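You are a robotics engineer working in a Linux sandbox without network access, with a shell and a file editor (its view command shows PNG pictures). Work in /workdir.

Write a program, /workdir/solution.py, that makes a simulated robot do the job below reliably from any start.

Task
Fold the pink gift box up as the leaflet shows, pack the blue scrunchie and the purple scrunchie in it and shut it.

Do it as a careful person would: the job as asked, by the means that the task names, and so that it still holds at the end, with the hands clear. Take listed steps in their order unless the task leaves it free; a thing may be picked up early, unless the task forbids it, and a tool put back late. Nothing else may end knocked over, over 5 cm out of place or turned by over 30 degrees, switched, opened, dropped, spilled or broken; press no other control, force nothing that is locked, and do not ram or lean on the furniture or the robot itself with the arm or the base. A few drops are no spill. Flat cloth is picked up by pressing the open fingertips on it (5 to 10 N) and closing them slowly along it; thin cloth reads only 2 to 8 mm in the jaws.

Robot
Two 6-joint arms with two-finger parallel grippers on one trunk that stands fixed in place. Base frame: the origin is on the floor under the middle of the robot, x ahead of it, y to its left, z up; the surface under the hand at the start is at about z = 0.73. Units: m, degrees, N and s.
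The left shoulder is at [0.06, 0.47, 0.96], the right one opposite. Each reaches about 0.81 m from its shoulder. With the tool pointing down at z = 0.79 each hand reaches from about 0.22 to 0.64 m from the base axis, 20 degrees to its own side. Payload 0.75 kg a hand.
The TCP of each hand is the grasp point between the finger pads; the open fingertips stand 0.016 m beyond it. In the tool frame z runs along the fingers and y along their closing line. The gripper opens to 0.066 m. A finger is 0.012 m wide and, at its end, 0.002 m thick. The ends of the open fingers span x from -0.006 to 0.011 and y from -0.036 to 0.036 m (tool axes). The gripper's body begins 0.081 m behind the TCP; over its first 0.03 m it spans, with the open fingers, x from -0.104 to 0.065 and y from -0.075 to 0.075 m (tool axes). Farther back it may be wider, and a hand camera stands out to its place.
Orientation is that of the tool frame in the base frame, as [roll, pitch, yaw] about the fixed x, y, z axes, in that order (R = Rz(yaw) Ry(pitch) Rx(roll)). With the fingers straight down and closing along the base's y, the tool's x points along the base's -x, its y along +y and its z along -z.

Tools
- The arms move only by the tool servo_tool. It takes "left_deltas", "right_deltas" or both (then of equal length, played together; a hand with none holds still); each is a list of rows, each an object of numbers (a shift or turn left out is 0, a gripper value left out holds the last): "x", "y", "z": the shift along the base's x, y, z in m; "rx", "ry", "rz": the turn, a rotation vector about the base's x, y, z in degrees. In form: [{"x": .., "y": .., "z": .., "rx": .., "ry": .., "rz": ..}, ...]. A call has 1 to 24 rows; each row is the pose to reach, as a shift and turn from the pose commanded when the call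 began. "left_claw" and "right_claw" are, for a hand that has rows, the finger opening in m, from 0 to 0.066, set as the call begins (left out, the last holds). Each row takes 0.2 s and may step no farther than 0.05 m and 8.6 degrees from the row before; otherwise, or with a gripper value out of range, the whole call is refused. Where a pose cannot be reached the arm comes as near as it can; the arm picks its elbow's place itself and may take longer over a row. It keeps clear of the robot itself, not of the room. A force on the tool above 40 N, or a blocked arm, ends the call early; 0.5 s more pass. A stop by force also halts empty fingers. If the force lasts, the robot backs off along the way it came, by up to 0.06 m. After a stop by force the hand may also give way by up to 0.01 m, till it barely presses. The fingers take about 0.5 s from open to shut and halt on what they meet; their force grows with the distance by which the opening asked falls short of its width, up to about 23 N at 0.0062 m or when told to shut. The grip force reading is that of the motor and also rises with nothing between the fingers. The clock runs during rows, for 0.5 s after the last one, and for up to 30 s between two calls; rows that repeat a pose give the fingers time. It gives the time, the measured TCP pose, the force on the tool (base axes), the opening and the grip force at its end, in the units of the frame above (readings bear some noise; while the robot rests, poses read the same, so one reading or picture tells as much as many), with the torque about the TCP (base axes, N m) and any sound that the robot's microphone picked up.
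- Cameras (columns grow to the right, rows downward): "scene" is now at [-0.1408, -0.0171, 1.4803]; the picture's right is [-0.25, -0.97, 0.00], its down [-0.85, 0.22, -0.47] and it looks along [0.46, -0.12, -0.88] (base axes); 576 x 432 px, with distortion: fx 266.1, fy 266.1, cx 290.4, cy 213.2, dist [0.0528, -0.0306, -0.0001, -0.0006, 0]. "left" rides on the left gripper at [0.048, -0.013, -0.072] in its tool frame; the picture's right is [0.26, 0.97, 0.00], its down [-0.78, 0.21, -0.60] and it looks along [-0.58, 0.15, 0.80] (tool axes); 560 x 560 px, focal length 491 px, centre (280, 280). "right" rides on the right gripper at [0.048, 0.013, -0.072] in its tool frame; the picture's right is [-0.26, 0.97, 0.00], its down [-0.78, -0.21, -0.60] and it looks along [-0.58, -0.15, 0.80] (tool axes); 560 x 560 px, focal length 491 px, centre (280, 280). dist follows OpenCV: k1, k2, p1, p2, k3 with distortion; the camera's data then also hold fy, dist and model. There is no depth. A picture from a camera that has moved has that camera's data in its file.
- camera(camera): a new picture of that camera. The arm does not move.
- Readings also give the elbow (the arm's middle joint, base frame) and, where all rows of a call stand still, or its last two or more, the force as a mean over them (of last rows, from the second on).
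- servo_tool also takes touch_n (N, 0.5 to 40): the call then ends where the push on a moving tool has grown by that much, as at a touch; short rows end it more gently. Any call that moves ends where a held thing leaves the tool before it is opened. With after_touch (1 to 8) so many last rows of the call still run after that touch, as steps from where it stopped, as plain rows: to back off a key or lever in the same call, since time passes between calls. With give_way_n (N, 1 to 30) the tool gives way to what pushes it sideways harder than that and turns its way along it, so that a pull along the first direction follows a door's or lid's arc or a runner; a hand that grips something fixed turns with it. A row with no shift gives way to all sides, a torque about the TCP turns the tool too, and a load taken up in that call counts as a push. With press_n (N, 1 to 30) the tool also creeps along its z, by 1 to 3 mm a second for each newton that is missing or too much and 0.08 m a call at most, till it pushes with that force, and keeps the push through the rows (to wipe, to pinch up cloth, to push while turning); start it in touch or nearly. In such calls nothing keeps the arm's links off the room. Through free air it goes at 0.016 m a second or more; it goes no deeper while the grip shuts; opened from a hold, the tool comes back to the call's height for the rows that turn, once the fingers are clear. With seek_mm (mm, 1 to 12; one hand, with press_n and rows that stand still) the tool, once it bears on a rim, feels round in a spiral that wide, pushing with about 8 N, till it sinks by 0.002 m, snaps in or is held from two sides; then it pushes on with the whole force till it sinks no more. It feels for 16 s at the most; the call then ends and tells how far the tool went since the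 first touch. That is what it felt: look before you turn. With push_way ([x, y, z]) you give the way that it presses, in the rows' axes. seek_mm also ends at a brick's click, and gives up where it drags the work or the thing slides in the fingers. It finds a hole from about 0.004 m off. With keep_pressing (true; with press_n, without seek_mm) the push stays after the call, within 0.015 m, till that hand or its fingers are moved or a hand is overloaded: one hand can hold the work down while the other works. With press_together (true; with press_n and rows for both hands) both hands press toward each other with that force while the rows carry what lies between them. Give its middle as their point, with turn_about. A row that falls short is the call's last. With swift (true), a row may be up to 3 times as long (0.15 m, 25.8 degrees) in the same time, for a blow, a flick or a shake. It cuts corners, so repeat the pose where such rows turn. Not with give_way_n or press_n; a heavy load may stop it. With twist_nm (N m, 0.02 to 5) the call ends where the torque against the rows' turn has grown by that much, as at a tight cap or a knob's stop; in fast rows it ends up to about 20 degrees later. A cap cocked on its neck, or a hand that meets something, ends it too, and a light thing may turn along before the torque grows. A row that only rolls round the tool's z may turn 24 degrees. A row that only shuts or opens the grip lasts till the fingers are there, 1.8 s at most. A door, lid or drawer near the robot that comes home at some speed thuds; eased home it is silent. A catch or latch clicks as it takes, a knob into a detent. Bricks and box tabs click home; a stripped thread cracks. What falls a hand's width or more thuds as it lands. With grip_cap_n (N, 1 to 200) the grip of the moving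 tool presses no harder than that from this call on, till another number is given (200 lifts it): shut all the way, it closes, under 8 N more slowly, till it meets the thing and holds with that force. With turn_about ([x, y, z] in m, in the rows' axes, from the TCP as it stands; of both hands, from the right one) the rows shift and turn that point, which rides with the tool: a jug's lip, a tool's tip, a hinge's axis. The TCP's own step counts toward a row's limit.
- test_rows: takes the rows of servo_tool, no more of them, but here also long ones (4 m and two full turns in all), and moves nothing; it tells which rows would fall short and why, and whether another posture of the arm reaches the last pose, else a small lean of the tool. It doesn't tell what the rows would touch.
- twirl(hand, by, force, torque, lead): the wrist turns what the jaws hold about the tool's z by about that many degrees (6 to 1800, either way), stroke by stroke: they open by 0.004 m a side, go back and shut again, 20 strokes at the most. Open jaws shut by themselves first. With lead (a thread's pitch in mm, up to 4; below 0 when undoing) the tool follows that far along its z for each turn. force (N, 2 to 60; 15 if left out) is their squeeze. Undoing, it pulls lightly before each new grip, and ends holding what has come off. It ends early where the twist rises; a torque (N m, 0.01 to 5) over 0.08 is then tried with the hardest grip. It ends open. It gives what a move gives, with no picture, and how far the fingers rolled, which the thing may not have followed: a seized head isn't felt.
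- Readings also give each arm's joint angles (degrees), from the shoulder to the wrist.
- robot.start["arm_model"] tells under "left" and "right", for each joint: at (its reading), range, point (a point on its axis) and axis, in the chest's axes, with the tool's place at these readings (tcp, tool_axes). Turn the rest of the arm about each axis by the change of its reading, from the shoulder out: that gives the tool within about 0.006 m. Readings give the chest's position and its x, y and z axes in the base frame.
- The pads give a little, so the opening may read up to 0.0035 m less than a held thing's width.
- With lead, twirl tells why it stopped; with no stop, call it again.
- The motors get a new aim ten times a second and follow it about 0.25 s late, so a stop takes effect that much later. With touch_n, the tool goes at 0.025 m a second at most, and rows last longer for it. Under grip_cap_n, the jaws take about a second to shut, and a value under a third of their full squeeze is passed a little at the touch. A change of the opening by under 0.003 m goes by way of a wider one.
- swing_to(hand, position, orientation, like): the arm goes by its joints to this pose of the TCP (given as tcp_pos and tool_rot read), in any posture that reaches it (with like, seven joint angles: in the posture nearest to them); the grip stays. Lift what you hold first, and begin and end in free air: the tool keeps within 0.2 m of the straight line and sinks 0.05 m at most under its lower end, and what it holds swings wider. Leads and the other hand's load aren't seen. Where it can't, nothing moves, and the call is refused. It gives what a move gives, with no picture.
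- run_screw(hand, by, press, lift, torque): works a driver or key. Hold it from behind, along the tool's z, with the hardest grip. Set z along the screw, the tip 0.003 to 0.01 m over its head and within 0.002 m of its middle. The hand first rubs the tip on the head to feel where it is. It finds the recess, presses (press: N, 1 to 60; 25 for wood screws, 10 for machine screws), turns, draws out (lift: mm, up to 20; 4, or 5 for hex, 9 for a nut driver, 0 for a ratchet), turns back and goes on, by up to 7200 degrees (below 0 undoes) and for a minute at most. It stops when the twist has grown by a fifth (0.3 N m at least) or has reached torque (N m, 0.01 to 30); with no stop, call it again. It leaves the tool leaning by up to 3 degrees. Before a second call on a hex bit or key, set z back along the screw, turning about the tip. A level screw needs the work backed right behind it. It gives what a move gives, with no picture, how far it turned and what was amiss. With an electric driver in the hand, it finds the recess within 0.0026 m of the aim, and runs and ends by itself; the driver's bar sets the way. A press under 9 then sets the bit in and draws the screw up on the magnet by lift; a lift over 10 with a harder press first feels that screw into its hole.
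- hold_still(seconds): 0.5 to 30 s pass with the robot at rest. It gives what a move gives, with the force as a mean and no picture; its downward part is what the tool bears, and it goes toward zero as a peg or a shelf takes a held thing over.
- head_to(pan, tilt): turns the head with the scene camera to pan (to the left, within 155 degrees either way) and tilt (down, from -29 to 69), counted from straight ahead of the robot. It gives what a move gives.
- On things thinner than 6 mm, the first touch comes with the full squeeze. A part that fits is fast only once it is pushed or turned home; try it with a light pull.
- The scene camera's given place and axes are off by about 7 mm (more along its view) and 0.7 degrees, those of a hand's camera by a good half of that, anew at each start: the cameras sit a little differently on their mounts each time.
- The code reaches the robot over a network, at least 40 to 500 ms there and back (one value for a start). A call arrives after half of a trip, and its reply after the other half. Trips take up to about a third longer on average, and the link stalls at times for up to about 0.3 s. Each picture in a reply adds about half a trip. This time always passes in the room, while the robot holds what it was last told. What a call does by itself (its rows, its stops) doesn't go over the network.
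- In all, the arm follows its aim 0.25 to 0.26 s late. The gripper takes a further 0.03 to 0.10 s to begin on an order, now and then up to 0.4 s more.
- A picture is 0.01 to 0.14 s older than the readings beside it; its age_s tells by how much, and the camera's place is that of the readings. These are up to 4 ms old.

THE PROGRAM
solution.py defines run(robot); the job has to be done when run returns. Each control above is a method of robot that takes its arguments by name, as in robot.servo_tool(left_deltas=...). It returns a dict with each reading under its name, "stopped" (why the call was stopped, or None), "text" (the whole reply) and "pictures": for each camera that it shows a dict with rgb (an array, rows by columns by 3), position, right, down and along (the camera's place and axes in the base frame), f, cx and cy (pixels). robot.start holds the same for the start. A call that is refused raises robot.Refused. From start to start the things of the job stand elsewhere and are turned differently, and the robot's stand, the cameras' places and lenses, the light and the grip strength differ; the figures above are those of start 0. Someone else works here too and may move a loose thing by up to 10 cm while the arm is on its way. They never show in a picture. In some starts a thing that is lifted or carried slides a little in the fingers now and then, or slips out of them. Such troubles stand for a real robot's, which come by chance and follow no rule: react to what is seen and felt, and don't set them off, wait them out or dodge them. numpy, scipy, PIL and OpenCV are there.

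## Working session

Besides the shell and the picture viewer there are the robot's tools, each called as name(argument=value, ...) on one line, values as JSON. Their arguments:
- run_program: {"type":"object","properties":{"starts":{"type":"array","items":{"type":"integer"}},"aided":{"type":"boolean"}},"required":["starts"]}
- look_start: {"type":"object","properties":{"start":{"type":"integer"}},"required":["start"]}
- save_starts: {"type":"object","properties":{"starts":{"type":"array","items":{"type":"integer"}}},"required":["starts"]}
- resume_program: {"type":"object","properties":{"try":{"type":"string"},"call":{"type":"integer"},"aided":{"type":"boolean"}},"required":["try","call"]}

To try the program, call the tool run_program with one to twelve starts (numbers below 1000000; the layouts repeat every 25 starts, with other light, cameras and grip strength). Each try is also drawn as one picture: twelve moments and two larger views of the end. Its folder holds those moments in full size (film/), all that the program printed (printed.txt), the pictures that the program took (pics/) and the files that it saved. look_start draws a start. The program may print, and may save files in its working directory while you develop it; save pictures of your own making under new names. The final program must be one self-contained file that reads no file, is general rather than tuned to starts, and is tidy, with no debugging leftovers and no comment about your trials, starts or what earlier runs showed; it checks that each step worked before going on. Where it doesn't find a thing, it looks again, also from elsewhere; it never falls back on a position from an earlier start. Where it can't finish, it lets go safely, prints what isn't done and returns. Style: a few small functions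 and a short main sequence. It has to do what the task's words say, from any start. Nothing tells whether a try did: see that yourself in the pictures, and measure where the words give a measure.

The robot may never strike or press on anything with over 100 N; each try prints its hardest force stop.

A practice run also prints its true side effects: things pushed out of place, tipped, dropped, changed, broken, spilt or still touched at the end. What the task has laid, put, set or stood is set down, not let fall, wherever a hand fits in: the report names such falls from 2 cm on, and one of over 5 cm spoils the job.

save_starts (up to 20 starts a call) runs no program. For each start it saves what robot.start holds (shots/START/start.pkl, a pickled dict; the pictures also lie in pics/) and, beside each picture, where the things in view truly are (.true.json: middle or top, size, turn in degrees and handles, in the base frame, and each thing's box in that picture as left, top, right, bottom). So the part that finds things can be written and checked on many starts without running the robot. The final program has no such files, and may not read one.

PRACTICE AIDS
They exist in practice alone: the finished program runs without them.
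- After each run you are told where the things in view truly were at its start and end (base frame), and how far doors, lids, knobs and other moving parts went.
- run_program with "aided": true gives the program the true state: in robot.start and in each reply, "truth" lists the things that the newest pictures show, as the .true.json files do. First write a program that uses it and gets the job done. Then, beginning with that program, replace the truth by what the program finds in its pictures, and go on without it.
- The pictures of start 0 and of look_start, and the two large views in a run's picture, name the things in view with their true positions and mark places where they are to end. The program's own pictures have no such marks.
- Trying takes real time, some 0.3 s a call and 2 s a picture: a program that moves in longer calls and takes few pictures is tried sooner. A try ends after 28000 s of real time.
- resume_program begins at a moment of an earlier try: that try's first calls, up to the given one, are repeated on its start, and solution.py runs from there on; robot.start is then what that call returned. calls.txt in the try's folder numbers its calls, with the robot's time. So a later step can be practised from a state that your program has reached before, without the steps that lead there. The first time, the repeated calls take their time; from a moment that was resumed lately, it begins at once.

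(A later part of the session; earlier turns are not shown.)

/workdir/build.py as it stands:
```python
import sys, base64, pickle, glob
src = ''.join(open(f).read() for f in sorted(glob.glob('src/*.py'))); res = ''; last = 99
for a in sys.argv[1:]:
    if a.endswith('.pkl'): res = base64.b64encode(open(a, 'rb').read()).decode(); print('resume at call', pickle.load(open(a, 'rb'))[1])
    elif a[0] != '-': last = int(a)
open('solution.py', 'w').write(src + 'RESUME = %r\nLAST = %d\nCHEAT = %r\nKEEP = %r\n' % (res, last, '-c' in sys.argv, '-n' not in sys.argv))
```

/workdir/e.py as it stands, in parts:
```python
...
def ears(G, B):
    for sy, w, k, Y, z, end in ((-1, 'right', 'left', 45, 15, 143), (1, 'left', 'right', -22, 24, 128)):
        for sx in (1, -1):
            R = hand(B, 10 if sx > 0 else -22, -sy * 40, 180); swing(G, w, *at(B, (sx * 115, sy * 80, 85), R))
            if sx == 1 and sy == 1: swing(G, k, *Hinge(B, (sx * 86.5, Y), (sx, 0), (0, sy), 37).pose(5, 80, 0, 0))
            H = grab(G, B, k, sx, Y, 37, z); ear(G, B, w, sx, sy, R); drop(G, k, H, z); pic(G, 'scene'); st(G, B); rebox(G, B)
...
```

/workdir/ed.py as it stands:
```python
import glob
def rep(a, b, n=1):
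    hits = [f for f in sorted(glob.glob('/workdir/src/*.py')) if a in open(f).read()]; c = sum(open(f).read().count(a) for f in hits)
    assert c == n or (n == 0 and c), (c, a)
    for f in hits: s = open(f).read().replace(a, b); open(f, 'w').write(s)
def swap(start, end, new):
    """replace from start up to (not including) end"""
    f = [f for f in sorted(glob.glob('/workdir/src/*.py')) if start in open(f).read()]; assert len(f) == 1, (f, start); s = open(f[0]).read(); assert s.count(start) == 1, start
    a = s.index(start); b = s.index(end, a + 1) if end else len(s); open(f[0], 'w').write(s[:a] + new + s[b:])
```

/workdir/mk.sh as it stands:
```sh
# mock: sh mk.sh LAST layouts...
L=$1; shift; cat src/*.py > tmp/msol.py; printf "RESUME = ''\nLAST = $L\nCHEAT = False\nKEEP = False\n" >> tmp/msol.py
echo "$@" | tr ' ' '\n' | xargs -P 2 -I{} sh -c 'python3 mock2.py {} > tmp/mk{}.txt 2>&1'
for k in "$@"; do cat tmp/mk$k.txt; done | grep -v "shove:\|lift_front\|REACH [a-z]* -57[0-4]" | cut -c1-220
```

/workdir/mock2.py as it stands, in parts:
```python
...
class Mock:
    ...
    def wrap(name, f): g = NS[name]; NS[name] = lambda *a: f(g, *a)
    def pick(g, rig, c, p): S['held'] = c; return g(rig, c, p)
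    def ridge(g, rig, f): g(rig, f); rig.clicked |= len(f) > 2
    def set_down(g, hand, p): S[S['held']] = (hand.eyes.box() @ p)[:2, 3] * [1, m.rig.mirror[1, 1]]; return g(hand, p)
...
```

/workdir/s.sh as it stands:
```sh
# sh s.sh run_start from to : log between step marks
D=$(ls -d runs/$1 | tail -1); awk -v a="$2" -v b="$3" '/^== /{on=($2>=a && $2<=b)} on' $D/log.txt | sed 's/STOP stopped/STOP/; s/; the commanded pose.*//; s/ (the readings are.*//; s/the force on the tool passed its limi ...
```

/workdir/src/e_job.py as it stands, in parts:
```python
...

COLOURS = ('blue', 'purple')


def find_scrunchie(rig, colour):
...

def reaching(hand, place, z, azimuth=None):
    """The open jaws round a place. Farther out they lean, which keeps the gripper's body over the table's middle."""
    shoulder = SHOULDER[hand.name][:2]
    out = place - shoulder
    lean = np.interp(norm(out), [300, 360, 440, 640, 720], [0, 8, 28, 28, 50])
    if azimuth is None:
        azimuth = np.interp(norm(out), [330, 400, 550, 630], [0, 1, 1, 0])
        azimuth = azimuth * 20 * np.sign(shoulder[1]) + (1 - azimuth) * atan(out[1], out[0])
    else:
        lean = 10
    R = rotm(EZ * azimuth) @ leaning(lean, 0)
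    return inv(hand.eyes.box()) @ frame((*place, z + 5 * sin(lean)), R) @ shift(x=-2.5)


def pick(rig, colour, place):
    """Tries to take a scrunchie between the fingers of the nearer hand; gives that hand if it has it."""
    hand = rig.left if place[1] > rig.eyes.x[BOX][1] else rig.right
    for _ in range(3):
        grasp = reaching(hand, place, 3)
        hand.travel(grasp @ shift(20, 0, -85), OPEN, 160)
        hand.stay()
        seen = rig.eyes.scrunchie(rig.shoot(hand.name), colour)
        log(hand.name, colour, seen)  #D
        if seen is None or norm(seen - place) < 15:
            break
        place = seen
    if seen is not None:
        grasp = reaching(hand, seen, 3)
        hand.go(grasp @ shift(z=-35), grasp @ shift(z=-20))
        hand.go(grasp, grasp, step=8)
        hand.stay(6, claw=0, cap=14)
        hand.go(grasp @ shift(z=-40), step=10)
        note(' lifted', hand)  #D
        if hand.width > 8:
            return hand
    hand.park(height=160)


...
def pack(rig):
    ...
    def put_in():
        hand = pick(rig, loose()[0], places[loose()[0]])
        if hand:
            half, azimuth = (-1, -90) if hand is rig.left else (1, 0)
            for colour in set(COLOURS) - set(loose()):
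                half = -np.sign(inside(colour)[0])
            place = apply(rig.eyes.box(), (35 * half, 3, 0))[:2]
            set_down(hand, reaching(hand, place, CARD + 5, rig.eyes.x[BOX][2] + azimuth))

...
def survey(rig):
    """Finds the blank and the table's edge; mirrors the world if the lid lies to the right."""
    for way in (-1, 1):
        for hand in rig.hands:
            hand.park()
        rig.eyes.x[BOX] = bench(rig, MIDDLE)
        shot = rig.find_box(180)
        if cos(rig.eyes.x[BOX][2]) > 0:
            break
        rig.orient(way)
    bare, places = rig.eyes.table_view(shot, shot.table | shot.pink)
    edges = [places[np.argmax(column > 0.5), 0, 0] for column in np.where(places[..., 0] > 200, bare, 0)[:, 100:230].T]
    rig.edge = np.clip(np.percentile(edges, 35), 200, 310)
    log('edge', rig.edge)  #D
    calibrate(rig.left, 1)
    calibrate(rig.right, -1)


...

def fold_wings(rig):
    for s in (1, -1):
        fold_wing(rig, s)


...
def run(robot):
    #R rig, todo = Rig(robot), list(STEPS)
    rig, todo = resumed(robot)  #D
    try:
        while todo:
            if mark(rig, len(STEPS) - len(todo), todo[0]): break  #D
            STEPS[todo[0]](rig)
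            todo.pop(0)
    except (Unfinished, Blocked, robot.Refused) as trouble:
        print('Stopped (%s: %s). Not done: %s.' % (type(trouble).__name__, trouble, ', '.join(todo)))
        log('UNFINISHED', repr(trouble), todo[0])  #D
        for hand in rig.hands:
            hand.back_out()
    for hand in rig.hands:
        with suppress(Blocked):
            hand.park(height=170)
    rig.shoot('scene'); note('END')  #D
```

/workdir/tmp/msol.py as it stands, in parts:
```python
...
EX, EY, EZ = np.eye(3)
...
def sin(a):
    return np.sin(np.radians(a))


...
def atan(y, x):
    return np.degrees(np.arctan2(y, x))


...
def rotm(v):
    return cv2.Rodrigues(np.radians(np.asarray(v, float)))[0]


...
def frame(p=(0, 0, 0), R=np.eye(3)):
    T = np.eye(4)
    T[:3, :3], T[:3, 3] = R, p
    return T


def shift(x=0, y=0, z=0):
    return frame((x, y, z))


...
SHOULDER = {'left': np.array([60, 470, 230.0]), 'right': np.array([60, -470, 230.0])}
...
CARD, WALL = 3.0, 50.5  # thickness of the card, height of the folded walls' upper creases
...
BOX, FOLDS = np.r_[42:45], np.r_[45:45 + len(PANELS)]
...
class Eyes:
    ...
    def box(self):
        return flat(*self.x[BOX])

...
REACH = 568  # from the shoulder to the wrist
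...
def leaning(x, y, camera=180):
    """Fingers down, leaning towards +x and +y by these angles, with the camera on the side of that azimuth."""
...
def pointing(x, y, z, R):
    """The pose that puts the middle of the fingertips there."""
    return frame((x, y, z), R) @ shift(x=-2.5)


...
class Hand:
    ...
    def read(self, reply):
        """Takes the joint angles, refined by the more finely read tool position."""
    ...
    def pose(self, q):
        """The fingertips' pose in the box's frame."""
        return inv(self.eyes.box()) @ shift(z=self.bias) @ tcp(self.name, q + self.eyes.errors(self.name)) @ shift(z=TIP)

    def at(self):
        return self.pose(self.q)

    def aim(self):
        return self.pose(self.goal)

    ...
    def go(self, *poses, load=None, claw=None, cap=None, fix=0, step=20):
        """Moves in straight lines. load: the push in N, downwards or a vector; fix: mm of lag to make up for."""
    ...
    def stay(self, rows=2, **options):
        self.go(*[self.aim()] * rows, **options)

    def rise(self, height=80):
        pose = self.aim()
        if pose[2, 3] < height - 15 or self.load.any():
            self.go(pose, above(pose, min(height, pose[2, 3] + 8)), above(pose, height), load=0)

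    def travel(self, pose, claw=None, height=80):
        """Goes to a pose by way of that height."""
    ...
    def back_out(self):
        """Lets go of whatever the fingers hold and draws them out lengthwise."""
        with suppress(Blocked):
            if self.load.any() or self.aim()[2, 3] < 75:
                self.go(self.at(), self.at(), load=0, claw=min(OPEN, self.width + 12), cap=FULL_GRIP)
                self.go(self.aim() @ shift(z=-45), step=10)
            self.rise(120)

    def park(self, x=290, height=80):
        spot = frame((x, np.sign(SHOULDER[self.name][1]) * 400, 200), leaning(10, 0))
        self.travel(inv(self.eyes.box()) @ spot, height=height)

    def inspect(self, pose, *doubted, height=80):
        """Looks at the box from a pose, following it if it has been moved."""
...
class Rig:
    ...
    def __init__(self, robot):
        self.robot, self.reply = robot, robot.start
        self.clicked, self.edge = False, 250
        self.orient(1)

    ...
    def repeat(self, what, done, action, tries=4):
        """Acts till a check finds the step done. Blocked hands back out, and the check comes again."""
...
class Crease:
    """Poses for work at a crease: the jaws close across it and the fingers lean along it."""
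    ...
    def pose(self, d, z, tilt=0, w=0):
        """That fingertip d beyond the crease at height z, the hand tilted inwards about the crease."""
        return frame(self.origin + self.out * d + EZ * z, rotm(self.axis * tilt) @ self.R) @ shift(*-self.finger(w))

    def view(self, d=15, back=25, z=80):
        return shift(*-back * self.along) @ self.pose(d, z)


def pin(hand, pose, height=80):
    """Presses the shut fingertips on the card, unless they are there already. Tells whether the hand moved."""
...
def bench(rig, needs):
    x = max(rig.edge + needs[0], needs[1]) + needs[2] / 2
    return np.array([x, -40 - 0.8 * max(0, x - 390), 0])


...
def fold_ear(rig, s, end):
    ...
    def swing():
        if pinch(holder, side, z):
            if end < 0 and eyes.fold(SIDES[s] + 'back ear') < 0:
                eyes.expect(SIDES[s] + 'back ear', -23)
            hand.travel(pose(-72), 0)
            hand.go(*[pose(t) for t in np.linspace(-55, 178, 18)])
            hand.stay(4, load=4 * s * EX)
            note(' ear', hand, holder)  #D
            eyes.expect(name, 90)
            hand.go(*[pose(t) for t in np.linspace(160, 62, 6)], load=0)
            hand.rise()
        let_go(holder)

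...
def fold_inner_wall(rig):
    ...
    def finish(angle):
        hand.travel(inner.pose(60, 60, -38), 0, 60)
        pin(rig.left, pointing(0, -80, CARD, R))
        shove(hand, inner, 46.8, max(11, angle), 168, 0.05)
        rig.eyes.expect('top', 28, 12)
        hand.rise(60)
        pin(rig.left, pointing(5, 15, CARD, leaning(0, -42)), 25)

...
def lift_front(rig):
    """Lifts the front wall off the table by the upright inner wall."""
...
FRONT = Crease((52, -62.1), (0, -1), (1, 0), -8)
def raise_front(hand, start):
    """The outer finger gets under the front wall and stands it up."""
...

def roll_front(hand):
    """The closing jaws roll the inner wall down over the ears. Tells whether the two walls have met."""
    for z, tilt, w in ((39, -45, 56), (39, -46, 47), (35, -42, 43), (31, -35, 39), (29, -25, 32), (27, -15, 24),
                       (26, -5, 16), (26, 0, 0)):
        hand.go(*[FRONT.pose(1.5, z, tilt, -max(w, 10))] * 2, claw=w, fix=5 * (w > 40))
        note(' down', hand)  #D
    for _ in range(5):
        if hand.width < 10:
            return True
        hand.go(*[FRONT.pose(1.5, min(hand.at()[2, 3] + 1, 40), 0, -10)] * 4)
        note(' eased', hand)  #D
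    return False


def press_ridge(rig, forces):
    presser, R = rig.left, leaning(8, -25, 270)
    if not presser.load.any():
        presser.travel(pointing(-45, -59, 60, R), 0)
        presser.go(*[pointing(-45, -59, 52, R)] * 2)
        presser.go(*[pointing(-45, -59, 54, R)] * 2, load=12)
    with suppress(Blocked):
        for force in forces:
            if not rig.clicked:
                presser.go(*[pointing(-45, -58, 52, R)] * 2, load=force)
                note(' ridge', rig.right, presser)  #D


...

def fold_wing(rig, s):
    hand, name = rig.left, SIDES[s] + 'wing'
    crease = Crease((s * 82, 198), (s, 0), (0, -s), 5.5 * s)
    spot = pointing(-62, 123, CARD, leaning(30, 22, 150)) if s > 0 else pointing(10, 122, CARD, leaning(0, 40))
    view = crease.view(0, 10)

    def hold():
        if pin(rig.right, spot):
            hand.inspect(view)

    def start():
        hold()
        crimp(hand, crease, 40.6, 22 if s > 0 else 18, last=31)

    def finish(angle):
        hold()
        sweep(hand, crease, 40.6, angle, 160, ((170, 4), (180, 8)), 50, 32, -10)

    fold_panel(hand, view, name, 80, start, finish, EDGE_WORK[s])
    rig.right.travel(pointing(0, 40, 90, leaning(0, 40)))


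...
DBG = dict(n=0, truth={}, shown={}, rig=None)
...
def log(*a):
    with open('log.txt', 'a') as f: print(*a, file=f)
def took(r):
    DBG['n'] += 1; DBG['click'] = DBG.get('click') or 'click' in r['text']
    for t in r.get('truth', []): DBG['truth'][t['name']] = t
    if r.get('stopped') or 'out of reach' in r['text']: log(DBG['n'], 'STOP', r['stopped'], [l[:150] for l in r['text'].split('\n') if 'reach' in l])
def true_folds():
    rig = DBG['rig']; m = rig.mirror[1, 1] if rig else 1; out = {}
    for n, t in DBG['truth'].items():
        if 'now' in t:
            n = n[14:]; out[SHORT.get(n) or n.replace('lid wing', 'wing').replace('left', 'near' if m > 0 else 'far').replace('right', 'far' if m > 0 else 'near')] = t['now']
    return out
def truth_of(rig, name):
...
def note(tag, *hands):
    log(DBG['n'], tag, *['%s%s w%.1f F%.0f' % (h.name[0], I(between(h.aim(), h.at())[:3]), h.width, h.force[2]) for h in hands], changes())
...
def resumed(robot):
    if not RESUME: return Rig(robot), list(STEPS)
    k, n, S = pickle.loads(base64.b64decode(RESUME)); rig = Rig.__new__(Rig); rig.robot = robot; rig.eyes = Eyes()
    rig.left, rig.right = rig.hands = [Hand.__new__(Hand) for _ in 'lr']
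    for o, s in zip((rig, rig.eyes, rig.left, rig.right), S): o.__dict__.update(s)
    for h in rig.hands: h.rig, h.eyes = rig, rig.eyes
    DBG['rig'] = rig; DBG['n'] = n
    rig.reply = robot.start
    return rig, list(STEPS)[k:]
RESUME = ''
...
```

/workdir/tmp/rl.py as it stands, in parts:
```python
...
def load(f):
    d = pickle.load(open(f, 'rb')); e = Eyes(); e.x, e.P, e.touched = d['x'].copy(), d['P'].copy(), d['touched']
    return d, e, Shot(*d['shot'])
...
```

```bash
cd /workdir; for d in runs/051_* runs/049_*; do echo "=== $d"; grep -A17 " raised r" $d/log.txt | head -17 | cut -c1-100; done
```

```text
=== runs/051_start1
283  raised r[2 -0 3] w65.9 F6 front=91 ffe=96
284  down r[3 0 3] w58.1 F6 nfe=100 ffe=100
285  down r[1 0 0] w52.4 F5 
286  down r[1 -0 3] w48.8 F6 inner=27 top=64
287  down r[1 -1 3] w38.8 F10 nfe=96 inner=50 ffe=96
288 STOP stopped in row 3 (right hand): the held thing left the tool; the commanded pose is now the 
292  down r[-0 -4 -1] w28.5 F4 nfe=91 inner=62 top=83 ffe=91
293 STOP stopped in row 3 (right hand): the held thing left the tool; the commanded pose is now the 
294 STOP stopped (right hand): the held thing left the tool; the commanded pose is now the measured 
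295 STOP stopped in row 2 (right hand): the held thing left the tool; the commanded pose is now the 
296 STOP stopped (right hand): the held thing left the tool; the commanded pose is now the measured 
297  down r[1 -2 0] w21.9 F1 inner=70 top=87
298  down r[1 2 7] w17.7 F3 inner=77
299  down r[1 4 7] w17.1 F6 
300  pushed r[2 4 8] w16.7 F15 inner=80 top=85
309  ridge r[2 1 8] w8.9 F-5 l[8 2 6] w0.0 F6 inner=106 top=74
310  ridge r[2 1 8] w8.9 F-6 l[8 3 5] w0.0 F12 inner=103 top=77
=== runs/051_start14
284  raised r[1 2 4] w66.0 F5 front=90
285  down r[-1 1 -0] w58.3 F2 
286  down r[-1 1 1] w52.6 F4 
287  down r[1 1 1] w47.8 F4 inner=91
288  down r[-0 -1 1] w39.6 F4 front=86 top=10 inner=113 ffe=90
289  down r[-0 1 1] w31.7 F5 nfe=90 inner=127
290  down r[-0 1 2] w24.7 F7 front=90 top=18 inner=132
291  down r[0 2 4] w19.0 F9 top=30
292  down r[0 2 4] w13.4 F10 top=44 inner=126
293  pushed r[1 -0 3] w8.4 F18 top=58 inner=121
302  ridge r[2 2 5] w8.9 F-6 l[-1 -3 5] w0.0 F20 top=61 inner=118
303  ridge r[2 3 5] w9.1 F-5 l[-1 -1 4] w0.0 F21 top=74 inner=107
304  ridge r[2 3 5] w9.1 F-7 l[-1 -0 3] w0.0 F29 top=80 inner=101 CLICK
305 STOP stopped in row 1 (right hand): the force on the tool passed its limit at 40 N (the readings
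308  released r[0 1 1] w30.0 F-6 l[-1 1 1] w0.0 F27 top=83 inner=98
314 look r [49 1 1] jump [-3 -3 -1] sd2.6 [380 -37 1] err[-0 0 0] front:89/90 inner:97/98 
== 7 the far wing call 314
=== runs/051_start16
259  raised r[1 -0 4] w65.9 F8 front=91 nfe=93
260  down r[2 0 1] w58.1 F4 
261  down r[-0 0 -2] w52.3 F4 
262  down r[1 -6 -4] w49.9 F4 inner=105 front=70
263  down r[1 -2 3] w47.7 F7 inner=112 top=3 ffe=101 front=75 nfe=100
264  down r[2 1 6] w44.9 F11 inner=116 top=-0
265  down r[2 6 8] w44.3 F13 ffe=105 front=79 fs=91 ns=91 fbe=97
266  down r[2 8 10] w43.6 F13 
267  down r[2 11 12] w43.7 F11 
268  pushed r[2 11 14] w43.7 F22 
277  ridge r[1 5 5] w43.6 F0 l[-2 -1 2] w0.0 F18 top=3 ffe=99 fbe=93 nfe=93
278  ridge r[1 5 5] w43.6 F-0 l[-2 -0 2] w0.0 F20 
279  ridge r[0 5 5] w43.6 F0 l[-2 0 2] w0.0 F30 
280  released r[0 5 4] w43.6 F-1 l[-2 0 2] w0.0 F30 
286 look r [45 11 2] jump [-17 19 -1] sd4.3 [403 -61 5] err[17 -32 1] front:88/50 top:83/5 inner:97/
288 look r [23 3 4] jump [-1 -4 -1] sd3.6 [404 -58 5] err[18 -29 1] front:86/50 top:83/5 inner:97/76
== 7 the far wing call 288
=== runs/051_start19
275  raised r[2 0 4] w66.0 F6 front=91
276  down r[2 0 0] w58.2 F4 fs=86
277  down r[-0 0 -1] w52.5 F5 
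278  down r[0 0 1] w47.9 F6 inner=27 top=66
279 STOP stopped in row 3 (left hand): the held thing left the tool; the commanded pose is now the m
283  down r[2 2 4] w40.4 F6 fbe=97 nfe=90 front=86 inner=33 top=81 ffe=91
284  down r[1 3 3] w30.7 F6 fs=89 inner=43 top=93
285  down r[1 2 2] w24.1 F6 ns=90 front=89 inner=58 top=96
286  down r[1 5 6] w19.1 F9 inner=63
287  down r[1 8 8] w18.7 F10 
288  pushed r[1 8 10] w18.6 F22 
297  ridge r[3 4 5] w8.9 F-5 l[-2 -0 -1] w0.0 F18 fbe=92 inner=107 top=74
298  ridge r[3 4 5] w8.9 F-7 l[-2 -0 -1] w0.0 F26 
299  ridge r[3 4 5] w8.9 F-7 l[-2 -0 -1] w0.0 F30 
300 STOP stopped in row 1 (right hand): the force on the tool passed its limit at 40 N (the readings
swing refused left
302  released r[1 1 1] w29.8 F-5 l[-3 3 -5] w0.0 F20 inner=103 top=76
=== runs/051_start4
278  raised r[1 0 3] w66.0 F5 front=91 nfe=92
279  down r[2 1 4] w58.1 F5 
280  down r[-1 1 -0] w52.4 F5 
281  down r[1 0 3] w47.9 F6 inner=16 top=74 ffe=95
282  down r[2 -0 6] w39.4 F11 inner=32
283 STOP stopped in row 4 (right hand): the held thing left the tool; the commanded pose is now the 
287  down r[2 -0 2] w31.6 F4 inner=42 top=95 front=88 ffe=90 nfe=90 fs=90 fbe=97
288 STOP stopped in row 3 (right hand): the held thing left the tool; the commanded pose is now the 
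290 STOP stopped in row 2 (right hand): the held thing left the tool; the commanded pose is now the 
292  down r[1 -1 -1] w23.8 F2 inner=58 top=97 fbe=94
293  down r[2 2 4] w20.1 F5 inner=64
294  down r[1 5 5] w20.1 F7 
295  pushed r[1 5 7] w20.1 F20 
304  ridge r[2 3 5] w8.8 F-3 l[7 5 2] w0.0 F8 inner=105 top=76
305  ridge r[2 3 5] w8.8 F-4 l[7 5 2] w0.0 F14 
306  ridge r[2 3 5] w8.8 F-3 l[7 6 2] w0.0 F16 inner=100 top=80 CLICK
307 STOP stopped in row 1 (left hand): the force on the tool passed its limit at 40 N (the readings 
=== runs/051_start5
247  raised r[1 2 4] w66.0 F4 nfe=-24 ns=66 front=91 ffe=92
248  down r[2 2 4] w58.1 F4 
249  down r[-1 0 -0] w52.4 F5 nfe=-20 front=87 inner=75
250  down r[-0 -1 -1] w47.3 F5 nfe=-18 inner=96
251  down r[0 1 2] w40.8 F5 ns=63 front=91 top=12 inner=105
252  down r[2 1 1] w31.3 F5 top=15 inner=124
253 STOP stopped in row 3 (right hand): the held thing left the tool; the commanded pose is now the 
257 STOP stopped in row 1 (right hand): the held thing left the tool; the commanded pose is now the 
258 STOP stopped (right hand): the held thing left the tool; the commanded pose is now the measured 
260  down r[-0 0 0] w23.8 F2 top=23 inner=130 ffe=90
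261  down r[1 2 3] w17.3 F6 top=35
262  down r[1 -0 3] w8.2 F8 top=56 inner=123
263  pushed r[1 -0 5] w8.2 F21 
272  ridge r[2 2 5] w8.8 F-7 l[2 -1 5] w0.0 F16 top=60 inner=120
273  ridge r[2 2 5] w8.8 F-7 l[2 -1 5] w0.0 F22 
274  ridge r[2 2 5] w8.8 F-7 l[2 -0 5] w0.0 F26 top=64 inner=116
275  released r[2 3 6] w29.9 F-3 l[2 2 2] w0.0 F21 top=77 inner=83
=== runs/049_start0
247  raised r[0 1 3] w66.0 F5 nfe=90 front=90
248  down r[0 1 -1] w58.3 F2 
249  down r[-1 2 -0] w52.7 F4 
250  down r[1 1 2] w47.9 F4 inner=90 nfe=93
251  down r[1 0 0] w43.7 F3 inner=111 top=9 front=85
252 STOP stopped in row 4 (right hand): the held thing left the tool; the commanded pose is now the 
256  down r[1 0 2] w31.2 F4 inner=127 nfe=90 front=89 ffe=90
257 STOP stopped in row 3 (right hand): the held thing left the tool; the commanded pose is now the 
261  down r[1 -0 4] w24.4 F7 inner=131 top=17
262  down r[1 1 5] w19.3 F11 top=28
263  down r[2 1 5] w13.9 F15 inner=126 top=42
264  pushed r[2 -2 5] w8.2 F20 inner=121 top=58
273  ridge r[-1 -1 2] w8.8 F0 l[-2 2 -1] w0.0 F16 
274  ridge r[-1 -1 2] w8.8 F-0 l[-2 2 -2] w0.0 F22 inner=118 top=62
275  ridge r[-1 -1 2] w9.1 F-1 l[-2 3 -3] w0.0 F25 inner=108 top=72
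276  released r[-1 -2 1] w30.0 F-1 l[-2 4 -4] w0.0 F27 inner=97 top=83 CLICK
282 look r [43 1 0] jump [0 0 0] sd2.7 [368 -38 -2] err[1 4 1] front:89/90 inner:97/97 
```

```bash
cd /workdir; sh s.sh 052_start35 3 3 | tail -22;  sh s.sh 052_start35 5 5 | tail -n +33 | head -50; for s in 30 37; do echo == $s; sh s.sh 052_start$s 3 3 | grep -B5 -A9 "force"; done
```

```text
151 look r [181 3 0] j[-3 2 -0] [361 -43 -3] err[4 -1 -0] ffe:-38/-37 
154  pinch l[2 1 2] w2.1 F0 fbe=-14 fs=90
158  ear r[2 -1 0] w0.0 F-3 l[3 0 5] w2.1 F-4 ffe=172
166 look r [147 2 0] j[-2 0 0] [361 -44 -2] err[4 -1 -0] ffe:90/94 fbe=-25 ffe=94
170 look l [148 1 1] j[-0 -4 1] [359 -42 -2] err[2 1 0] fbe:-26/-25 
173  pinch r[-1 1 1] w2.1 F0 
177  ear l[1 -1 0] w0.0 F-2 r[-1 1 3] w2.1 F-4 fbe=172
184 look r [152 2 0] j[1 -4 0] [359 -40 -3] err[3 1 0] fbe=94
drag right -1 9
187  pinch r[0 0 -0] w2.1 F2 
192 look r [149 1 0] j[-2 1 -0] [373 -40 0] err[3 2 0] 
196 look l [121 1 0] j[0 1 -0] [373 -41 0] err[3 1 0] fbe:89/94 
200 look r [205 1 0] j[0 0 0] [373 -41 -0] err[3 1 -0] nfe:-37/-37 
203  pinch l[1 -0 0] w2.1 F5 ns=90 nbe=-11
207  ear r[-4 4 20] w0.0 F2 l[3 0 0] w2.1 F0 nfe=72
resync right False [-1.7  3.1 18.  -0.4  0.8  1. ]
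217 look r [187 2 0] j[-1 0 0] [374 -41 -0] err[3 1 1] nfe:87/56 nfe=56 nbe=-22
resync left False [ 3.1 -0.7  7.3 -0.5 -0.4 -0.2]
223 look l [155 3 0] j[-1 -1 1] [374 -41 -0] err[3 1 1] nfe:87/56 nbe:-23/-22 
226  pinch r[-1 1 -0] w2.1 F5 
230  ear l[3 1 -1] w0.0 F-2 r[-1 2 -1] w2.1 F6 nbe=172
238 look l [141 3 0] j[0 -2 0] [375 -39 -0] err[3 1 -0] nfe:87/56 nbe:86/95 nbe=95
345  eased r[0 1 -1] w10.9 F-10 top=48
346  eased r[0 1 -1] w8.8 F-8 top=54
347  pushed r[0 -0 4] w8.0 F18 top=58 inner=121
350  held r[-0 1 1] w8.0 F6 
357  ridge r[1 1 0] w8.8 F-6 l[-0 -2 3] w0.0 F20 top=61 inner=119
358  ridge r[1 1 0] w8.8 F-6 l[-0 -1 2] w0.0 F24 
359  released r[0 1 0] w29.7 F-4 l[-0 -1 2] w0.0 F22 top=70 inner=87
360  ridge r[0 1 1] w29.7 F-4 l[-0 0 0] w0.0 F23 top=83 inner=77
361  ridge r[0 1 1] w29.7 F-4 l[-0 0 -0] w0.0 F26 top=86 ns=89
362  ridge r[-0 1 1] w29.7 F-3 l[-0 1 -0] w0.0 F30 
369 look r [155 43 4] j[-4 -6 -1] [376 -26 2] err[2 -1 0] front:90/52 top:83/45 inner:97/74 nbe:86/94 nfe=85 front=52 top=45 inner
resync left False [22.7 15.4 -2.7  0.4  1.1  5.5]
BLOCKED locking the front wall left
resync right False [  6.3 -15.    1.   -0.9  -0.5   2.5]
BLOCKED locking the front wall right
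resync right False [ 10.  -16.8  -0.3  -1.2  -0.5   3.3]
BLOCKED locking the front wall right
resync right False [ 11.1 -18.1  -0.7  -1.3  -0.4   2.3]
BLOCKED locking the front wall right
resync right False [ 11.8 -18.9  -0.7  -1.2  -0.3   1.4]
BLOCKED locking the front wall right
UNFINISHED Unfinished('locking the front wall') the front wall
389 END 
== 30
drag right -1 9
183  pinch r[-1 2 -1] w1.8 F4 
188 look r [123 3 0] j[-0 0 -0] [419 -63 0] err[3 4 0] 
192 look r [164 1 0] j[-0 -0 0] [419 -63 0] err[3 4 0] nfe:-37/-36 
195  pinch l[-1 -2 -1] w1.8 F5 nbe=-10 ns=90
197 STOP in row 3 (right): force at 40 N
BLOCKED folding the near front ear right
210 look r [183 2 0] j[-2 -2 0] [422 -62 -0] err[3 3 1] nfe:-29/-28 nbe=-21 nfe=-28
213  pinch l[1 -1 -1] w1.8 F4 nbe=-10 fs=87
217  ear r[0 1 3] w0.0 F2 l[-1 -4 -1] w2.0 F3 nfe=172
225 look r [177 1 2] j[-1 3 0] [424 -65 -1] err[3 5 0] nfe:86/95 nbe=-21 nfe=95
229 look l [153 2 0] j[0 1 0] [424 -65 -1] err[3 5 0] nfe:86/95 nbe:-22/-21 
232  pinch r[1 0 1] w1.8 F4 
236  ear l[2 1 -0] w0.0 F-2 r[1 2 1] w2.0 F7 nbe=172
244 look l [134 2 0] j[-1 -2 0] [425 -63 -1] err[2 4 0] nbe:86/95 nbe=95 nfe=92
== 37
172  pinch r[2 1 -1] w1.8 F0 
176  ear l[2 0 -0] w0.0 F-2 r[2 1 1] w2.0 F0 fbe=171
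184 look l [118 1 0] j[-2 -0 0] [373 -37 -1] err[-0 0 0] fbe:89/92 fbe=92
188 look r [215 1 0] j[-0 -2 -0] [373 -36 -1] err[0 1 0] nfe:-35/-35 
191  pinch l[0 0 1] w1.8 F4 nbe=-10 ns=90
193 STOP in row 3 (left): force at 40 N
BLOCKED folding the near front ear right
206 look r [199 3 1] j[-3 -2 -0] [376 -34 -1] err[0 2 0] nfe:-33/-32 nbe=-21 nfe=-32 ns=85
209  pinch l[0 -0 -0] w1.8 F4 nbe=-10 ns=90
213  ear r[-2 -1 0] w0.0 F1 l[-1 -3 1] w2.0 F4 nfe=172
221 look r [183 1 2] j[7 2 0] [373 -37 -2] err[1 2 -0] nfe:87/94 nbe=-20 nfe=94 ns=86
225 look l [151 1 0] j[1 1 0] [373 -38 -2] err[1 1 -0] nfe:87/94 nbe:-22/-20 
228  pinch r[-0 1 2] w1.8 F6 ns=90
232  ear l[2 0 1] w0.0 F1 r[-1 2 2] w2.0 F6 nbe=172
240 look l [141 2 1] j[4 -2 0] [370 -36 -1] err[0 0 1] nfe:87/94 nbe:87/94 nbe=94 ns=86
```

```bash
cd /workdir; cat > tmp/e1.py <<'E'
from ed import *
swap("def reaching(", "def pick(", '''def around(hand, place, z, azimuth, lean):
    """The open jaws round a place on the table, leaning towards that azimuth."""
    R = rotm(EZ * azimuth) @ leaning(lean, 0)
    return inv(hand.eyes.box()) @ frame((*place, z + 5 * sin(lean)), R) @ shift(x=-2.5)


def reaching(hand, place, z):
    """The jaws lean as far as the arm's reach needs; near the table's end they keep the gripper over the table."""
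    shoulder = SHOULDER[hand.name][:2]
    out = place - shoulder
    if hand.rig.ends[hand.name] - abs(place[1]) < 110 and place[0] > 330 and norm(out) < 590:
        return around(hand, place, z, 55 * np.sign(shoulder[1]), 35)
    return around(hand, place, z, atan(out[1], out[0]), np.interp(norm(out), [300, 400, 580, 640, 720], [0, 10, 10, 26, 50]))


''')
rep("""            half, azimuth = (-1, -90) if hand is rig.left else (1, 0)""","""            half, azimuth, lean = (-1, -90, 25) if hand is rig.left else (1, 0, 10)""")
rep("set_down(hand, reaching(hand, place, CARD + 5, rig.eyes.x[BOX][2] + azimuth))","set_down(hand, around(hand, place, CARD + 5, rig.eyes.x[BOX][2] + azimuth, lean))")
rep("OPEN, 160)", "OPEN, HIGH)"); rep("height=160", "height=HIGH", 0); rep("COLOURS = ('blue', 'purple')\n", "COLOURS = ('blue', 'purple')\nHIGH = 180  # clears the raised lid\n")
rep("self.clicked, self.edge = False, 250", "self.clicked, self.edge, self.ends, self.line = False, 250, {}, -40")
rep("return np.array([x, -40 - 0.8 * max(0, x - 390), 0])", "return np.array([x, min(rig.line, -40 - 0.8 * max(0, x - 390)), 0])")
rep("""    log('edge', rig.edge)  #D
""", """    across = places[0, bare[int(rig.edge / 4) + 4:][:20].mean(0) > 0.4, 1]
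    rig.ends = {'left': max(300, across.max(initial=0)), 'right': max(300, -across.min(initial=0))}
    log('edge', rig.edge, rig.ends)  #D
""")
rep("""def fold_wings(rig):
""", """def fold_wings(rig):
    \"\"\"From here on the left hand works beyond the lid, so the box keeps off that end of the table.\"\"\"
    rig.line = min(rig.line, rig.ends['left'] - 395)
""")
rep("hand.travel(inner.pose(60, 60, -38), 0, 60)", "hand.travel(inner.pose(45, 60, -38), 0, 60)")
rep("""            hand.travel(pose(-72), 0)
            hand.go(*[pose(t) for t in np.linspace(-55, 178, 18)])""", """            hand.travel(pose(-95), 0)
            hand.go(*[pose(t) for t in np.linspace(-75, 178, 19)])""")
rep("""                    hand.back_out()
        raise""", """                    hand.back_out()
        raise""")
rep("""                self.go(self.aim() @ shift(z=-45), step=10)
            self.rise(120)
""", """                self.go(self.aim() @ shift(z=-45), step=10)
            self.park(height=120)
""")
swap("def roll_front(", "def press_ridge(", '''def roll_front(hand):
    """The closing jaws roll the inner wall down over the ears. Tells whether the two walls have met."""
    for z, tilt, w in ((39, -45, 56), (39, -46, 47), (35, -42, 43), (31, -35, 39), (26, -25, 33), (21, -14, 27),
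                       (17, -6, 22), (14, -2, 16), (14, 0, 0)):
        hand.go(*[FRONT.pose(1.5, z, tilt, -max(w, 10))] * 2, claw=w, fix=6)
        note(' down', hand)  #D
    for _ in range(5):
        if hand.width < 10:
            return True
        hand.go(*[FRONT.pose(1.5, min(hand.at()[2, 3] + 1, 30), 0, -10)] * 4)
        note(' eased', hand)  #D
    return False


''')
swap("def press_ridge(", "def fold_wing(", '''def press_ridge(rig, presses):
    """Presses on the rolled wall till its tabs click home; the other hand's jaws ease off in turn to let it slide."""
    presser, R = rig.left, leaning(8, -25, 270)
    if not presser.load.any():
        presser.travel(pointing(-45, -59, 60, R), 0)
        presser.go(*[pointing(-45, -59, 52, R)] * 2)
        presser.go(*[pointing(-45, -59, 54, R)] * 2, load=12)
    with suppress(Blocked):
        for force, claw in presses:
            if claw:
                rig.right.stay(claw=claw)
            if not rig.clicked:
                presser.go(*[pointing(-45, -58, 52, R)] * 2, load=force)
                note(' ridge', rig.right, presser)  #D


def seat_front(rig):
    """The right hand holds the two walls together while the left one presses them down."""
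    hand = rig.right
    hand.go(*[FRONT.pose(1.5, hand.at()[2, 3] - 5, 0, -10)] * 3, load=12)
    note(' pushed', hand)  #D
    held = FRONT.pose(1.5, hand.at()[2, 3] - 1, 0, -10)
    hand.go(held, held, load=0)
    rig.left.rise()
    hand.go(held, held, fix=4)
    note(' held', hand)  #D
    press_ridge(rig, ((19, 7), (24, 7), (25, 11), (26, 7), (27, 11), (28, 7)))
    with suppress(Blocked):
        hand.stay(claw=30)
    note(' released', hand, rig.left)  #D


def fold_front(rig):
    hand, eyes, pressed = rig.right, rig.eyes, []
    close = Crease((20, -64.1), (0, -1), (1, 0), -5).view(45, 45, 100)
    wide = Crease((0, -95), (1, 0), (0, 1), 5).view(0, 45, 125)

    def expect(locked, front):
        for name, angle, spread in (('front', front, 4), ('top', 83 if locked else 52, 4), ('inner', 97 if locked else 60, 8)):
            eyes.expect(name, angle, spread)

    def locked():
        if eyes.fold('front') < 30:
            hand.inspect(close, 'front')
            return False
        hand.inspect(wide, 'front', height=125)
        expect(eyes.fold('front') > 78, eyes.fold('front'))
        return eyes.fold('front') > 78 and (rig.clicked or len(pressed) > 2)

    def fold():
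        if eyes.fold('front') < 78:
            pin(rig.left, pointing(5, 15, CARD, leaning(0, -42)))
            hand.inspect(close)
            if eyes.fold('front') < 9:
                return lift_front(rig)
            rig.clicked, start = False, eyes.fold('front')
            expect(False, 52)
            raise_front(hand, start)
            if not roll_front(hand):
                return hand.back_out()
            seat_front(rig)
        else:
            hand.park()
            rig.left.inspect(Crease((-30, 20), (1, 0), (0, -1), 15).view(0, 0, 110))
        press_ridge(rig, ((25, None), (29, None), (32, None)))
        pressed.append(rig.clicked)
        expect(rig.clicked, 90 if rig.clicked else 60)
        rig.left.rise(90)
        rig.left.travel(pointing(-18, 60, 90, leaning(0, -42)))
        hand.rise()

    rig.repeat('locking the front wall', locked, fold, 7)


''')
rep("""    if r.get('stopped') or""", """    for l in r['text'].split('\\n'):
        sk = re.sub(r'[-\\d.,\\[\\] ]+', ' ', l)[:200]
        if sk not in DBG.setdefault('sk', set()):
            DBG['sk'].add(sk)
            with open('texts.txt', 'a') as f: print(DBG['n'], l[:400], file=f)
    if r.get('stopped') or""")
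rep("    DBG['rig'] = rig; DBG['n'] = n\n", "    DBG['rig'] = rig; DBG['n'] = n\n    rig.__dict__.setdefault('ends', dict(left=500, right=500)); rig.__dict__.setdefault('line', -40)\n")
s=open('mock2.py').read().replace("rig.clicked |= len(f) > 2","rig.clicked |= len(f) == 3"); open('mock2.py','w').write(s)
s=open('mk.sh').read().replace('''grep -v "shove:\\|lift_front\\|REACH [a-z]* -57[0-4]"''','''awk '/RACK/ || !/shove:|lift_front|REACH [a-z]* -57[0-4]/' '''); open('mk.sh','w').write(s)
E
PYTHONPATH=. python3 tmp/e1.py; python3 build.py runs/052_start30/mark5.pkl 5; python3 -c "import solution"; (sh mk.sh 10 19 21 6 20 12 17 > tmp/mkout.txt 2>&1 &)
```

```text
resume at call 301
```

resume_program(try="052_start30", call=301, aided=true)

```text
start 30: the program ran to its end; ended at 742 s after 115 calls; force stops 1, the hardest at 40 N; side effects: none; picture: runs/053_start30/film.png
truly, at the start (base frame, m): pink gift box middle [0.462, -0.011, 0.731], turned 9.0 degrees; blue scrunchie middle [0.499, 0.383, 0.739], turned -45.0 degrees; pink gift box inside top [0.462, -0.009, 0.733], turned 9.0 degrees; purple scrunchie middle [0.554, -0.27, 0.739], turned -59.0 degrees; pink gift box left lid wing middle [0.337, 0.148, 0.731], turned to 0.0 degrees (shut 90.0, open 0.0); pink gift box left back ear middle [0.34, 0.06, 0.731], turned to 0.0 degrees (shut 90.0, open 0.0); pink gift box lid middle [0.437, 0.16, 0.731], turned to -0.0 degrees (shut 90.0, open 0.0); pink gift box lid flap middle [0.425, 0.238, 0.731], turned to 0.0 degrees (shut 90.0, open 0.0); pink gift box left front ear middle [0.366, -0.116, 0.731], turned to -0.0 degrees (shut 90.0, open 0.0); pink gift box back wall middle [0.449, 0.077, 0.731], turned to -0.0 degrees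 (shut 90.0, open 0.0); pink gift box left side middle [0.352, -0.027, 0.731], turned to -0.0 degrees (shut 90.0, open 0.0); pink gift box wall top middle [0.48, -0.126, 0.731], turned to -0.0 degrees (shut 90.0, open 0.0); pink gift box inner wall middle [0.484, -0.153, 0.731], turned to -0.0 degrees (shut 90.0, open 0.0); pink gift box front wall middle [0.476, -0.098, 0.731], turned to -0.0 degrees (shut 90.0, open 0.0); pink gift box right lid wing middle [0.535, 0.177, 0.731], turned to 0.0 degrees (shut 90.0, open 0.0); pink gift box right back ear middle [0.559, 0.093, 0.731], turned to 0.0 degrees (shut 90.0, open 0.0)
truly, at the end (base frame, m): pink gift box middle [0.38, -0.027, 0.732], turned 3.0 degrees; blue scrunchie middle [0.499, 0.383, 0.739], turned -45.0 degrees; pink gift box inside top [0.38, -0.025, 0.733], turned 3.0 degrees; purple scrunchie middle [0.576, -0.294, 0.739], turned -62.0 degrees; pink gift box lid flap middle [0.366, 0.224, 0.732], turned to 0.2 degrees (shut 90.0, open 0.0); pink gift box left lid wing middle [0.27, 0.142, 0.732], turned to 0.1 degrees (shut 90.0, open 0.0); blue shorts middle [0.451, 0.621, 0.748], its own corners (two of the hem, then the upper outer ends) [[0.463, 0.738, 0.76], [0.452, 0.59, 0.731], [0.44, 0.664, 0.732], [0.503, 0.692, 0.766]], the middle of its top edge [0.497, 0.714, 0.732], 30% lying open; pink gift box lid middle [0.37, 0.145, 0.732], turned to 0.0 degrees (shut 90.0, open 0.0); pink gift box wall top middle [0.383, -0.088, 0.781], turned to 79.6 degrees (shut 90.0, open 0.0); pink gift box right lid wing middle [0.47, 0.153, 0.732], turned to 0.2 degrees (shut 90.0, open 0.0); pink gift box front wall middle [0.384, -0.091, 0.756], turned to 89.5 degrees (shut 90.0, open 0.0); pink gift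 box inner wall middle [0.383, -0.084, 0.758], turned to 99.4 degrees (shut 90.0, open 0.0); pink gift box back wall middle [0.375, 0.061, 0.732], turned to -0.0 degrees (shut 90.0, open 0.0); pink gift box left side middle [0.293, -0.032, 0.756], turned to 88.9 degrees (shut 90.0, open 0.0); pink gift box left back ear middle [0.317, 0.028, 0.757], turned to 94.6 degrees (shut 90.0, open 0.0); pink gift box right back ear middle [0.436, 0.035, 0.757], turned to 93.7 degrees (shut 90.0, open 0.0)
truly, parts that move: pink gift box left lid wing turns from 90 (shut) to 0 (open) degrees: 0 at the start, 0 to 0.1 on the way, 0.1 at the end; pink gift box left back ear turns from 90 (shut) to 0 (open) degrees: 0 at the start, -76.2 to 172 on the way, 94.6 at the end; pink gift box lid turns from 90 (shut) to 0 (open) degrees: -0 at the start, -0.2 to 0.2 on the way, 0 at the end; pink gift box lid flap turns from 90 (shut) to 0 (open) degrees: 0 at the start, 0 to 0.2 on the way, 0.2 at the end; pink gift box left front ear turns from 90 (shut) to 0 (open) degrees: -0 at the start, -72.8 to 172 on the way, 89.6 at the end; pink gift box back wall turns from 90 (shut) to 0 (open) degrees: -0 at the start, -1.1 to 0.6 on the way, -0 at the end; pink gift box left side turns from 90 (shut) to 0 (open) degrees: -0 at the start, -0 to 160.4 on the way, 88.9 at the end; pink gift box wall top turns from 90 (shut) to 0 (open) degrees: -0 at the start, -0 to 81 on the way, 79.6 at the end
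```

```bash
cd /workdir; sh s.sh 053_start30 5 5; cat runs/053_start30/texts.txt | cut -c1-260 | head -30; grep "layout\|RACK\|raised\|Error\|leaflet\|pack\|clear\|inner\|REACH" tmp/mkout.txt
```

```text
== 5 the front wall call 301
303 look r [64 3 1] j[1 -2 -0] [383 -34 1] err[2 5 0] front:0/0 top:30/8 inner:55/78 nbe:86/95 fbe=94 nbe=95 fs=87 inner=78 ns=89 
305 look r [65 3 0] j[-0 -0 0] [383 -33 1] err[2 6 0] top:30/8 inner:56/78 nbe:86/95 
313 look r [60 3 0] j[-2 -0 0] [383 -33 2] err[2 5 1] front:11/16 top:28/8 inner:55/70 nbe:86/95 inner=70 front=16
315 look r [62 3 0] j[-0 -0 -0] [383 -32 2] err[2 6 1] top:27/8 inner:55/70 nbe:86/95 
320  raised r[1 1 4] w66.0 F3 ffe=90 front=90
321  down r[1 0 1] w56.1 F3 ffe=93 front=87
322  down r[1 1 0] w47.3 F4 
323  down r[-1 0 -0] w43.6 F5 inner=77
324  down r[-1 1 0] w38.9 F5 inner=92
325  down r[0 2 3] w35.9 F9 inner=109
326  down r[-1 1 -1] w26.0 F4 inner=132 ffe=90 top=14 front=90
327 STOP in row 3 (right): left
331  down r[-2 2 -1] w22.9 F-5 nfe=90 top=21
332  down r[-1 2 3] w17.6 F5 top=33
333  down r[-1 1 2] w11.4 F8 inner=126 top=47
334  eased r[-0 0 -2] w7.9 F-9 inner=122 top=57
335  pushed r[0 -0 5] w7.9 F19 
338  held r[1 1 1] w7.9 F-4 top=59
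345  ridge r[0 1 4] w8.6 F-8 l[-2 0 1] w0.0 F24 inner=119
347  ridge r[1 2 5] w8.8 F-8 l[-2 0 1] w0.0 F28 
349  ridge r[1 3 5] w12.8 F-0 l[-2 1 -2] w0.0 F28 inner=100 top=73
351  ridge r[1 2 5] w9.9 F1 l[-2 1 -1] w0.0 F27 inner=107
353  ridge r[2 2 6] w11.0 F-3 l[-2 1 -1] w0.0 F31 
355  ridge r[2 3 7] w9.7 F-1 l[-2 1 -1] w0.0 F29 
356  released r[2 3 7] w29.7 F-2 l[-2 1 -1] w0.0 F30 top=70
357  ridge r[3 3 7] w29.7 F-2 l[-2 2 -1] w0.0 F15 
358  ridge r[3 3 8] w29.7 F-2 l[-2 2 -1] w0.0 F28 
359  ridge r[3 4 8] w29.7 F-1 l[-2 1 -1] w0.0 F33 
366 look r [110 0 2] j[-0 -5 -0] [383 -28 2] err[2 -0 0] front:56/52 top:52/38 inner:59/79 nbe:86/95 inner=79 top=38 front=52
370 pin l[1 -1 -0] w0.0 F12 
372 look r [41 0 0] j[0 -2 0] [382 -26 2] err[1 2 0] top:52/38 inner:60/79 nbe:86/95 
377  raised r[1 0 0] w66.0 F3 front=85
378  down r[1 0 2] w56.1 F4 
379  down r[-0 -1 -1] w47.3 F4 front=82
380  down r[-0 0 -1] w43.6 F4 
381  down r[0 -0 1] w39.6 F4 
382  down r[0 -0 3] w33.0 F4 inner=85 top=42
383  down r[0 2 1] w27.3 F4 inner=99 top=47 front=87
384  down r[-1 2 -2] w22.2 F4 inner=110 top=50
385  down r[-1 2 1] w16.3 F3 inner=116 top=53 front=90
386  down r[-0 2 1] w7.9 F4 inner=121 top=58
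387  pushed r[0 2 5] w7.9 F16 
390  held r[0 0 1] w7.9 F-4 
397  ridge r[-0 1 3] w8.8 F-7 l[-3 1 0] w0.0 F19 inner=117 top=62
399  ridge r[-0 2 3] w9.0 F-8 l[-3 2 -2] w0.0 F24 inner=101 top=80 CLICK
404  released r[-1 4 5] w29.7 F-4 l[-3 4 -3] w0.0 F24 
411 look r [137 1 1] j[-3 -3 0] [383 -23 3] err[3 4 0] front:93/90 nbe:86/95 
302 t: 553.8
302 left_tcp_pos: [0.3815, -0.0128, 0.7417]
302 left_tool_rot: [-138.7, 0.3, 179.1]
302 left_contact_force: [6.5, -7.5, 10.6]
302 left_moment: [-0.23, 0.17, -0.16]
302 left_width: 0.0
302 left_grip_force: 23.8
302 left_joint angles: [47.4, 50.0, 0.0, 85.9, 68.5, 29.1, -11.5]
302 left_elbow: [0.2419, 0.2729, 1.107]
302 right_tcp_pos: [0.3589, -0.1549, 0.8447]
302 right_tool_rot: [-178.0, -4.4, -177.9]
302 right_contact_force: [-8.1, -8.8, -0.2]
302 right_moment: [0.11, -0.26, 0.03]
302 right_width: 0.066
302 right_grip_force: 0.1
302 right_joint angles: [45.8, 27.9, 0.0, 93.0, 1.8, 63.9, 42.7]
302 right_elbow: [0.1941, -0.332, 1.1968]
302 right joints allow a turn about the tool's z of: [130.0, -210.0]
302 chest position: [-0.0001, -0.0001, 0.9601]
302 chest axes: [[1.0, 0.0, 0.0001], [0.0, 1.0, 0.0001], [-0.0001, -0.0001, 1.0]]
302 head pan, tilt: [11.3, 47.6]
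302 stops so far: 1, the hardest at 40 N
303 taken
308 left_mean force: [4.1, -5.16, 11.11]
308 right_mean force: [-9.83, -10.31, 2.95]
327 stopped in row 3 (right hand): the held thing left the tool; the commanded pose is now the measured one
330 left joints allow a turn about the tool's z of: [160.0, -180.0]
399 heard: click, click
layout 19 588 calls ["edge 240.0 {'left': np.int64(324), 'right': np.int64(640)}", "clear purple {'place': ([393., 177.]), 'spot': ([516, 260])}", 'first 1 -1 [64, 91, 2, 309]', 'drag right 1 9', 'drag right -1 9', 'drag
   clear_table/1 | RACK 26 block clear_away:1509>shift_aside:1507>set_down:1462
   fold_flap/7 | RACK 6 block finish:1248>shove:912>travel:658
   fold_back/8 | REACH right -596  fold:1306>lift_back:1280
   fold_back/8 | RACK 4 block fold:1306>raise_back:1291
   pack/9 | box right cube 0  put_in:1529>pick:1441
   pack/9 | RACK 24 block put_in:1529>pick:1450
   shut_lid/10 | RACK 9 block close:1398>fold_lid_over:1329
layout 21 583 calls ["edge 248.0 {'left': np.int64(636), 'right': np.int64(336)}", "clear purple {'place': ([ 334., -208.]), 'spot': ([ 528, -252])}", 'first -1 1 [21, 9, 102, 192]', 'drag right -1 9', 'drag right -1 9',
   clear_table/1 | RACK 29 block clear_away:1509>shift_aside:1507>set_down:1462
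   fold_side/2 | REACH left -576  start:1021>crimp:868
   fold_inner_wall/4 | RACK 7 block finish:1083>shove:912>travel:658
   fold_front/5 | RACK 18 rail fold:1195>raise_front:1117
   pack/9 | RACK 28 block put_in:1529>pick:1450
layout 6 565 calls ["edge 236.0 {'left': np.int64(636), 'right': np.int64(352)}", 'first -1 1 [7, 0, 0, 164]', 'drag right -1 9', 'drag right -1 9', 'drag right -1 9', 'drag right -1 9', 'drag right -1 9']
   fold_inner_wall/4 | RACK 23 motor finish:1083>shove:913
   pack/9 | leaflet right 17  put_in:1529>pick:1450
layout 20 577 calls ["edge 232.0 {'left': np.int64(344), 'right': np.int64(596)}", "clear purple {'place': ([333., 274.]), 'spot': ([456, 292])}", 'first 1 -1 [9, 49, 2, 253]', 'drag right 1 9', 'drag right -1 9', 'drag 
   clear_table/1 | RACK 29 block clear_away:1509>shift_aside:1507>set_down:1463
   fold_flap/7 | RACK 22 block finish:1248>shove:912>travel:658
   fold_back/8 | REACH right -579  fold:1306>lift_back:1280
   fold_back/8 | RACK 19 block fold:1306>raise_back:1291
   pack/9 | box right cube 3  put_in:1529>pick:1440>travel:658
   pack/9 | box right rail 2  put_in:1529>pick:1440>travel:658
   pack/9 | RACK 28 block put_in:1529>pick:1451
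   shut_lid/10 | RACK 25 block close:1398>fold_lid_over:1329
layout 12 588 calls ["edge 232.0 {'left': np.int64(352), 'right': np.int64(496)}", "clear purple {'place': ([368., 211.]), 'spot': ([372, 296])}", 'first -1 -1 [6, 44, 16, 143]', 'drag right -1 9', 'drag right -1 9', 'dr
   fold_flap/7 | RACK 1 motor finish:1248>shove:913
   fold_back/8 | RACK 6 rail fold:1306>raise_back:1288
   pack/9 | box right rail 2  put_in:1529>pick:1440>travel:658
   pack/9 | box right cube 2  put_in:1529>pick:1449
   shut_lid/10 | RACK 11 motor close:1398>fold_lid_over:1329
layout 17 587 calls ["edge 248.0 {'left': np.int64(340), 'right': np.int64(640)}", "clear blue {'place': ([ 441., -270.]), 'spot': ([ 404, -284])}", 'first -1 -1 [-2, 0, 121, 14]', 'drag right -1 9', 'drag right -1 9', '
   fold_flap/7 | RACK 26 block finish:1248>shove:912>travel:658
   fold_back/8 | REACH right -583  fold:1306>lift_back:1280
   fold_back/8 | RACK 25 block fold:1306>raise_back:1291
```

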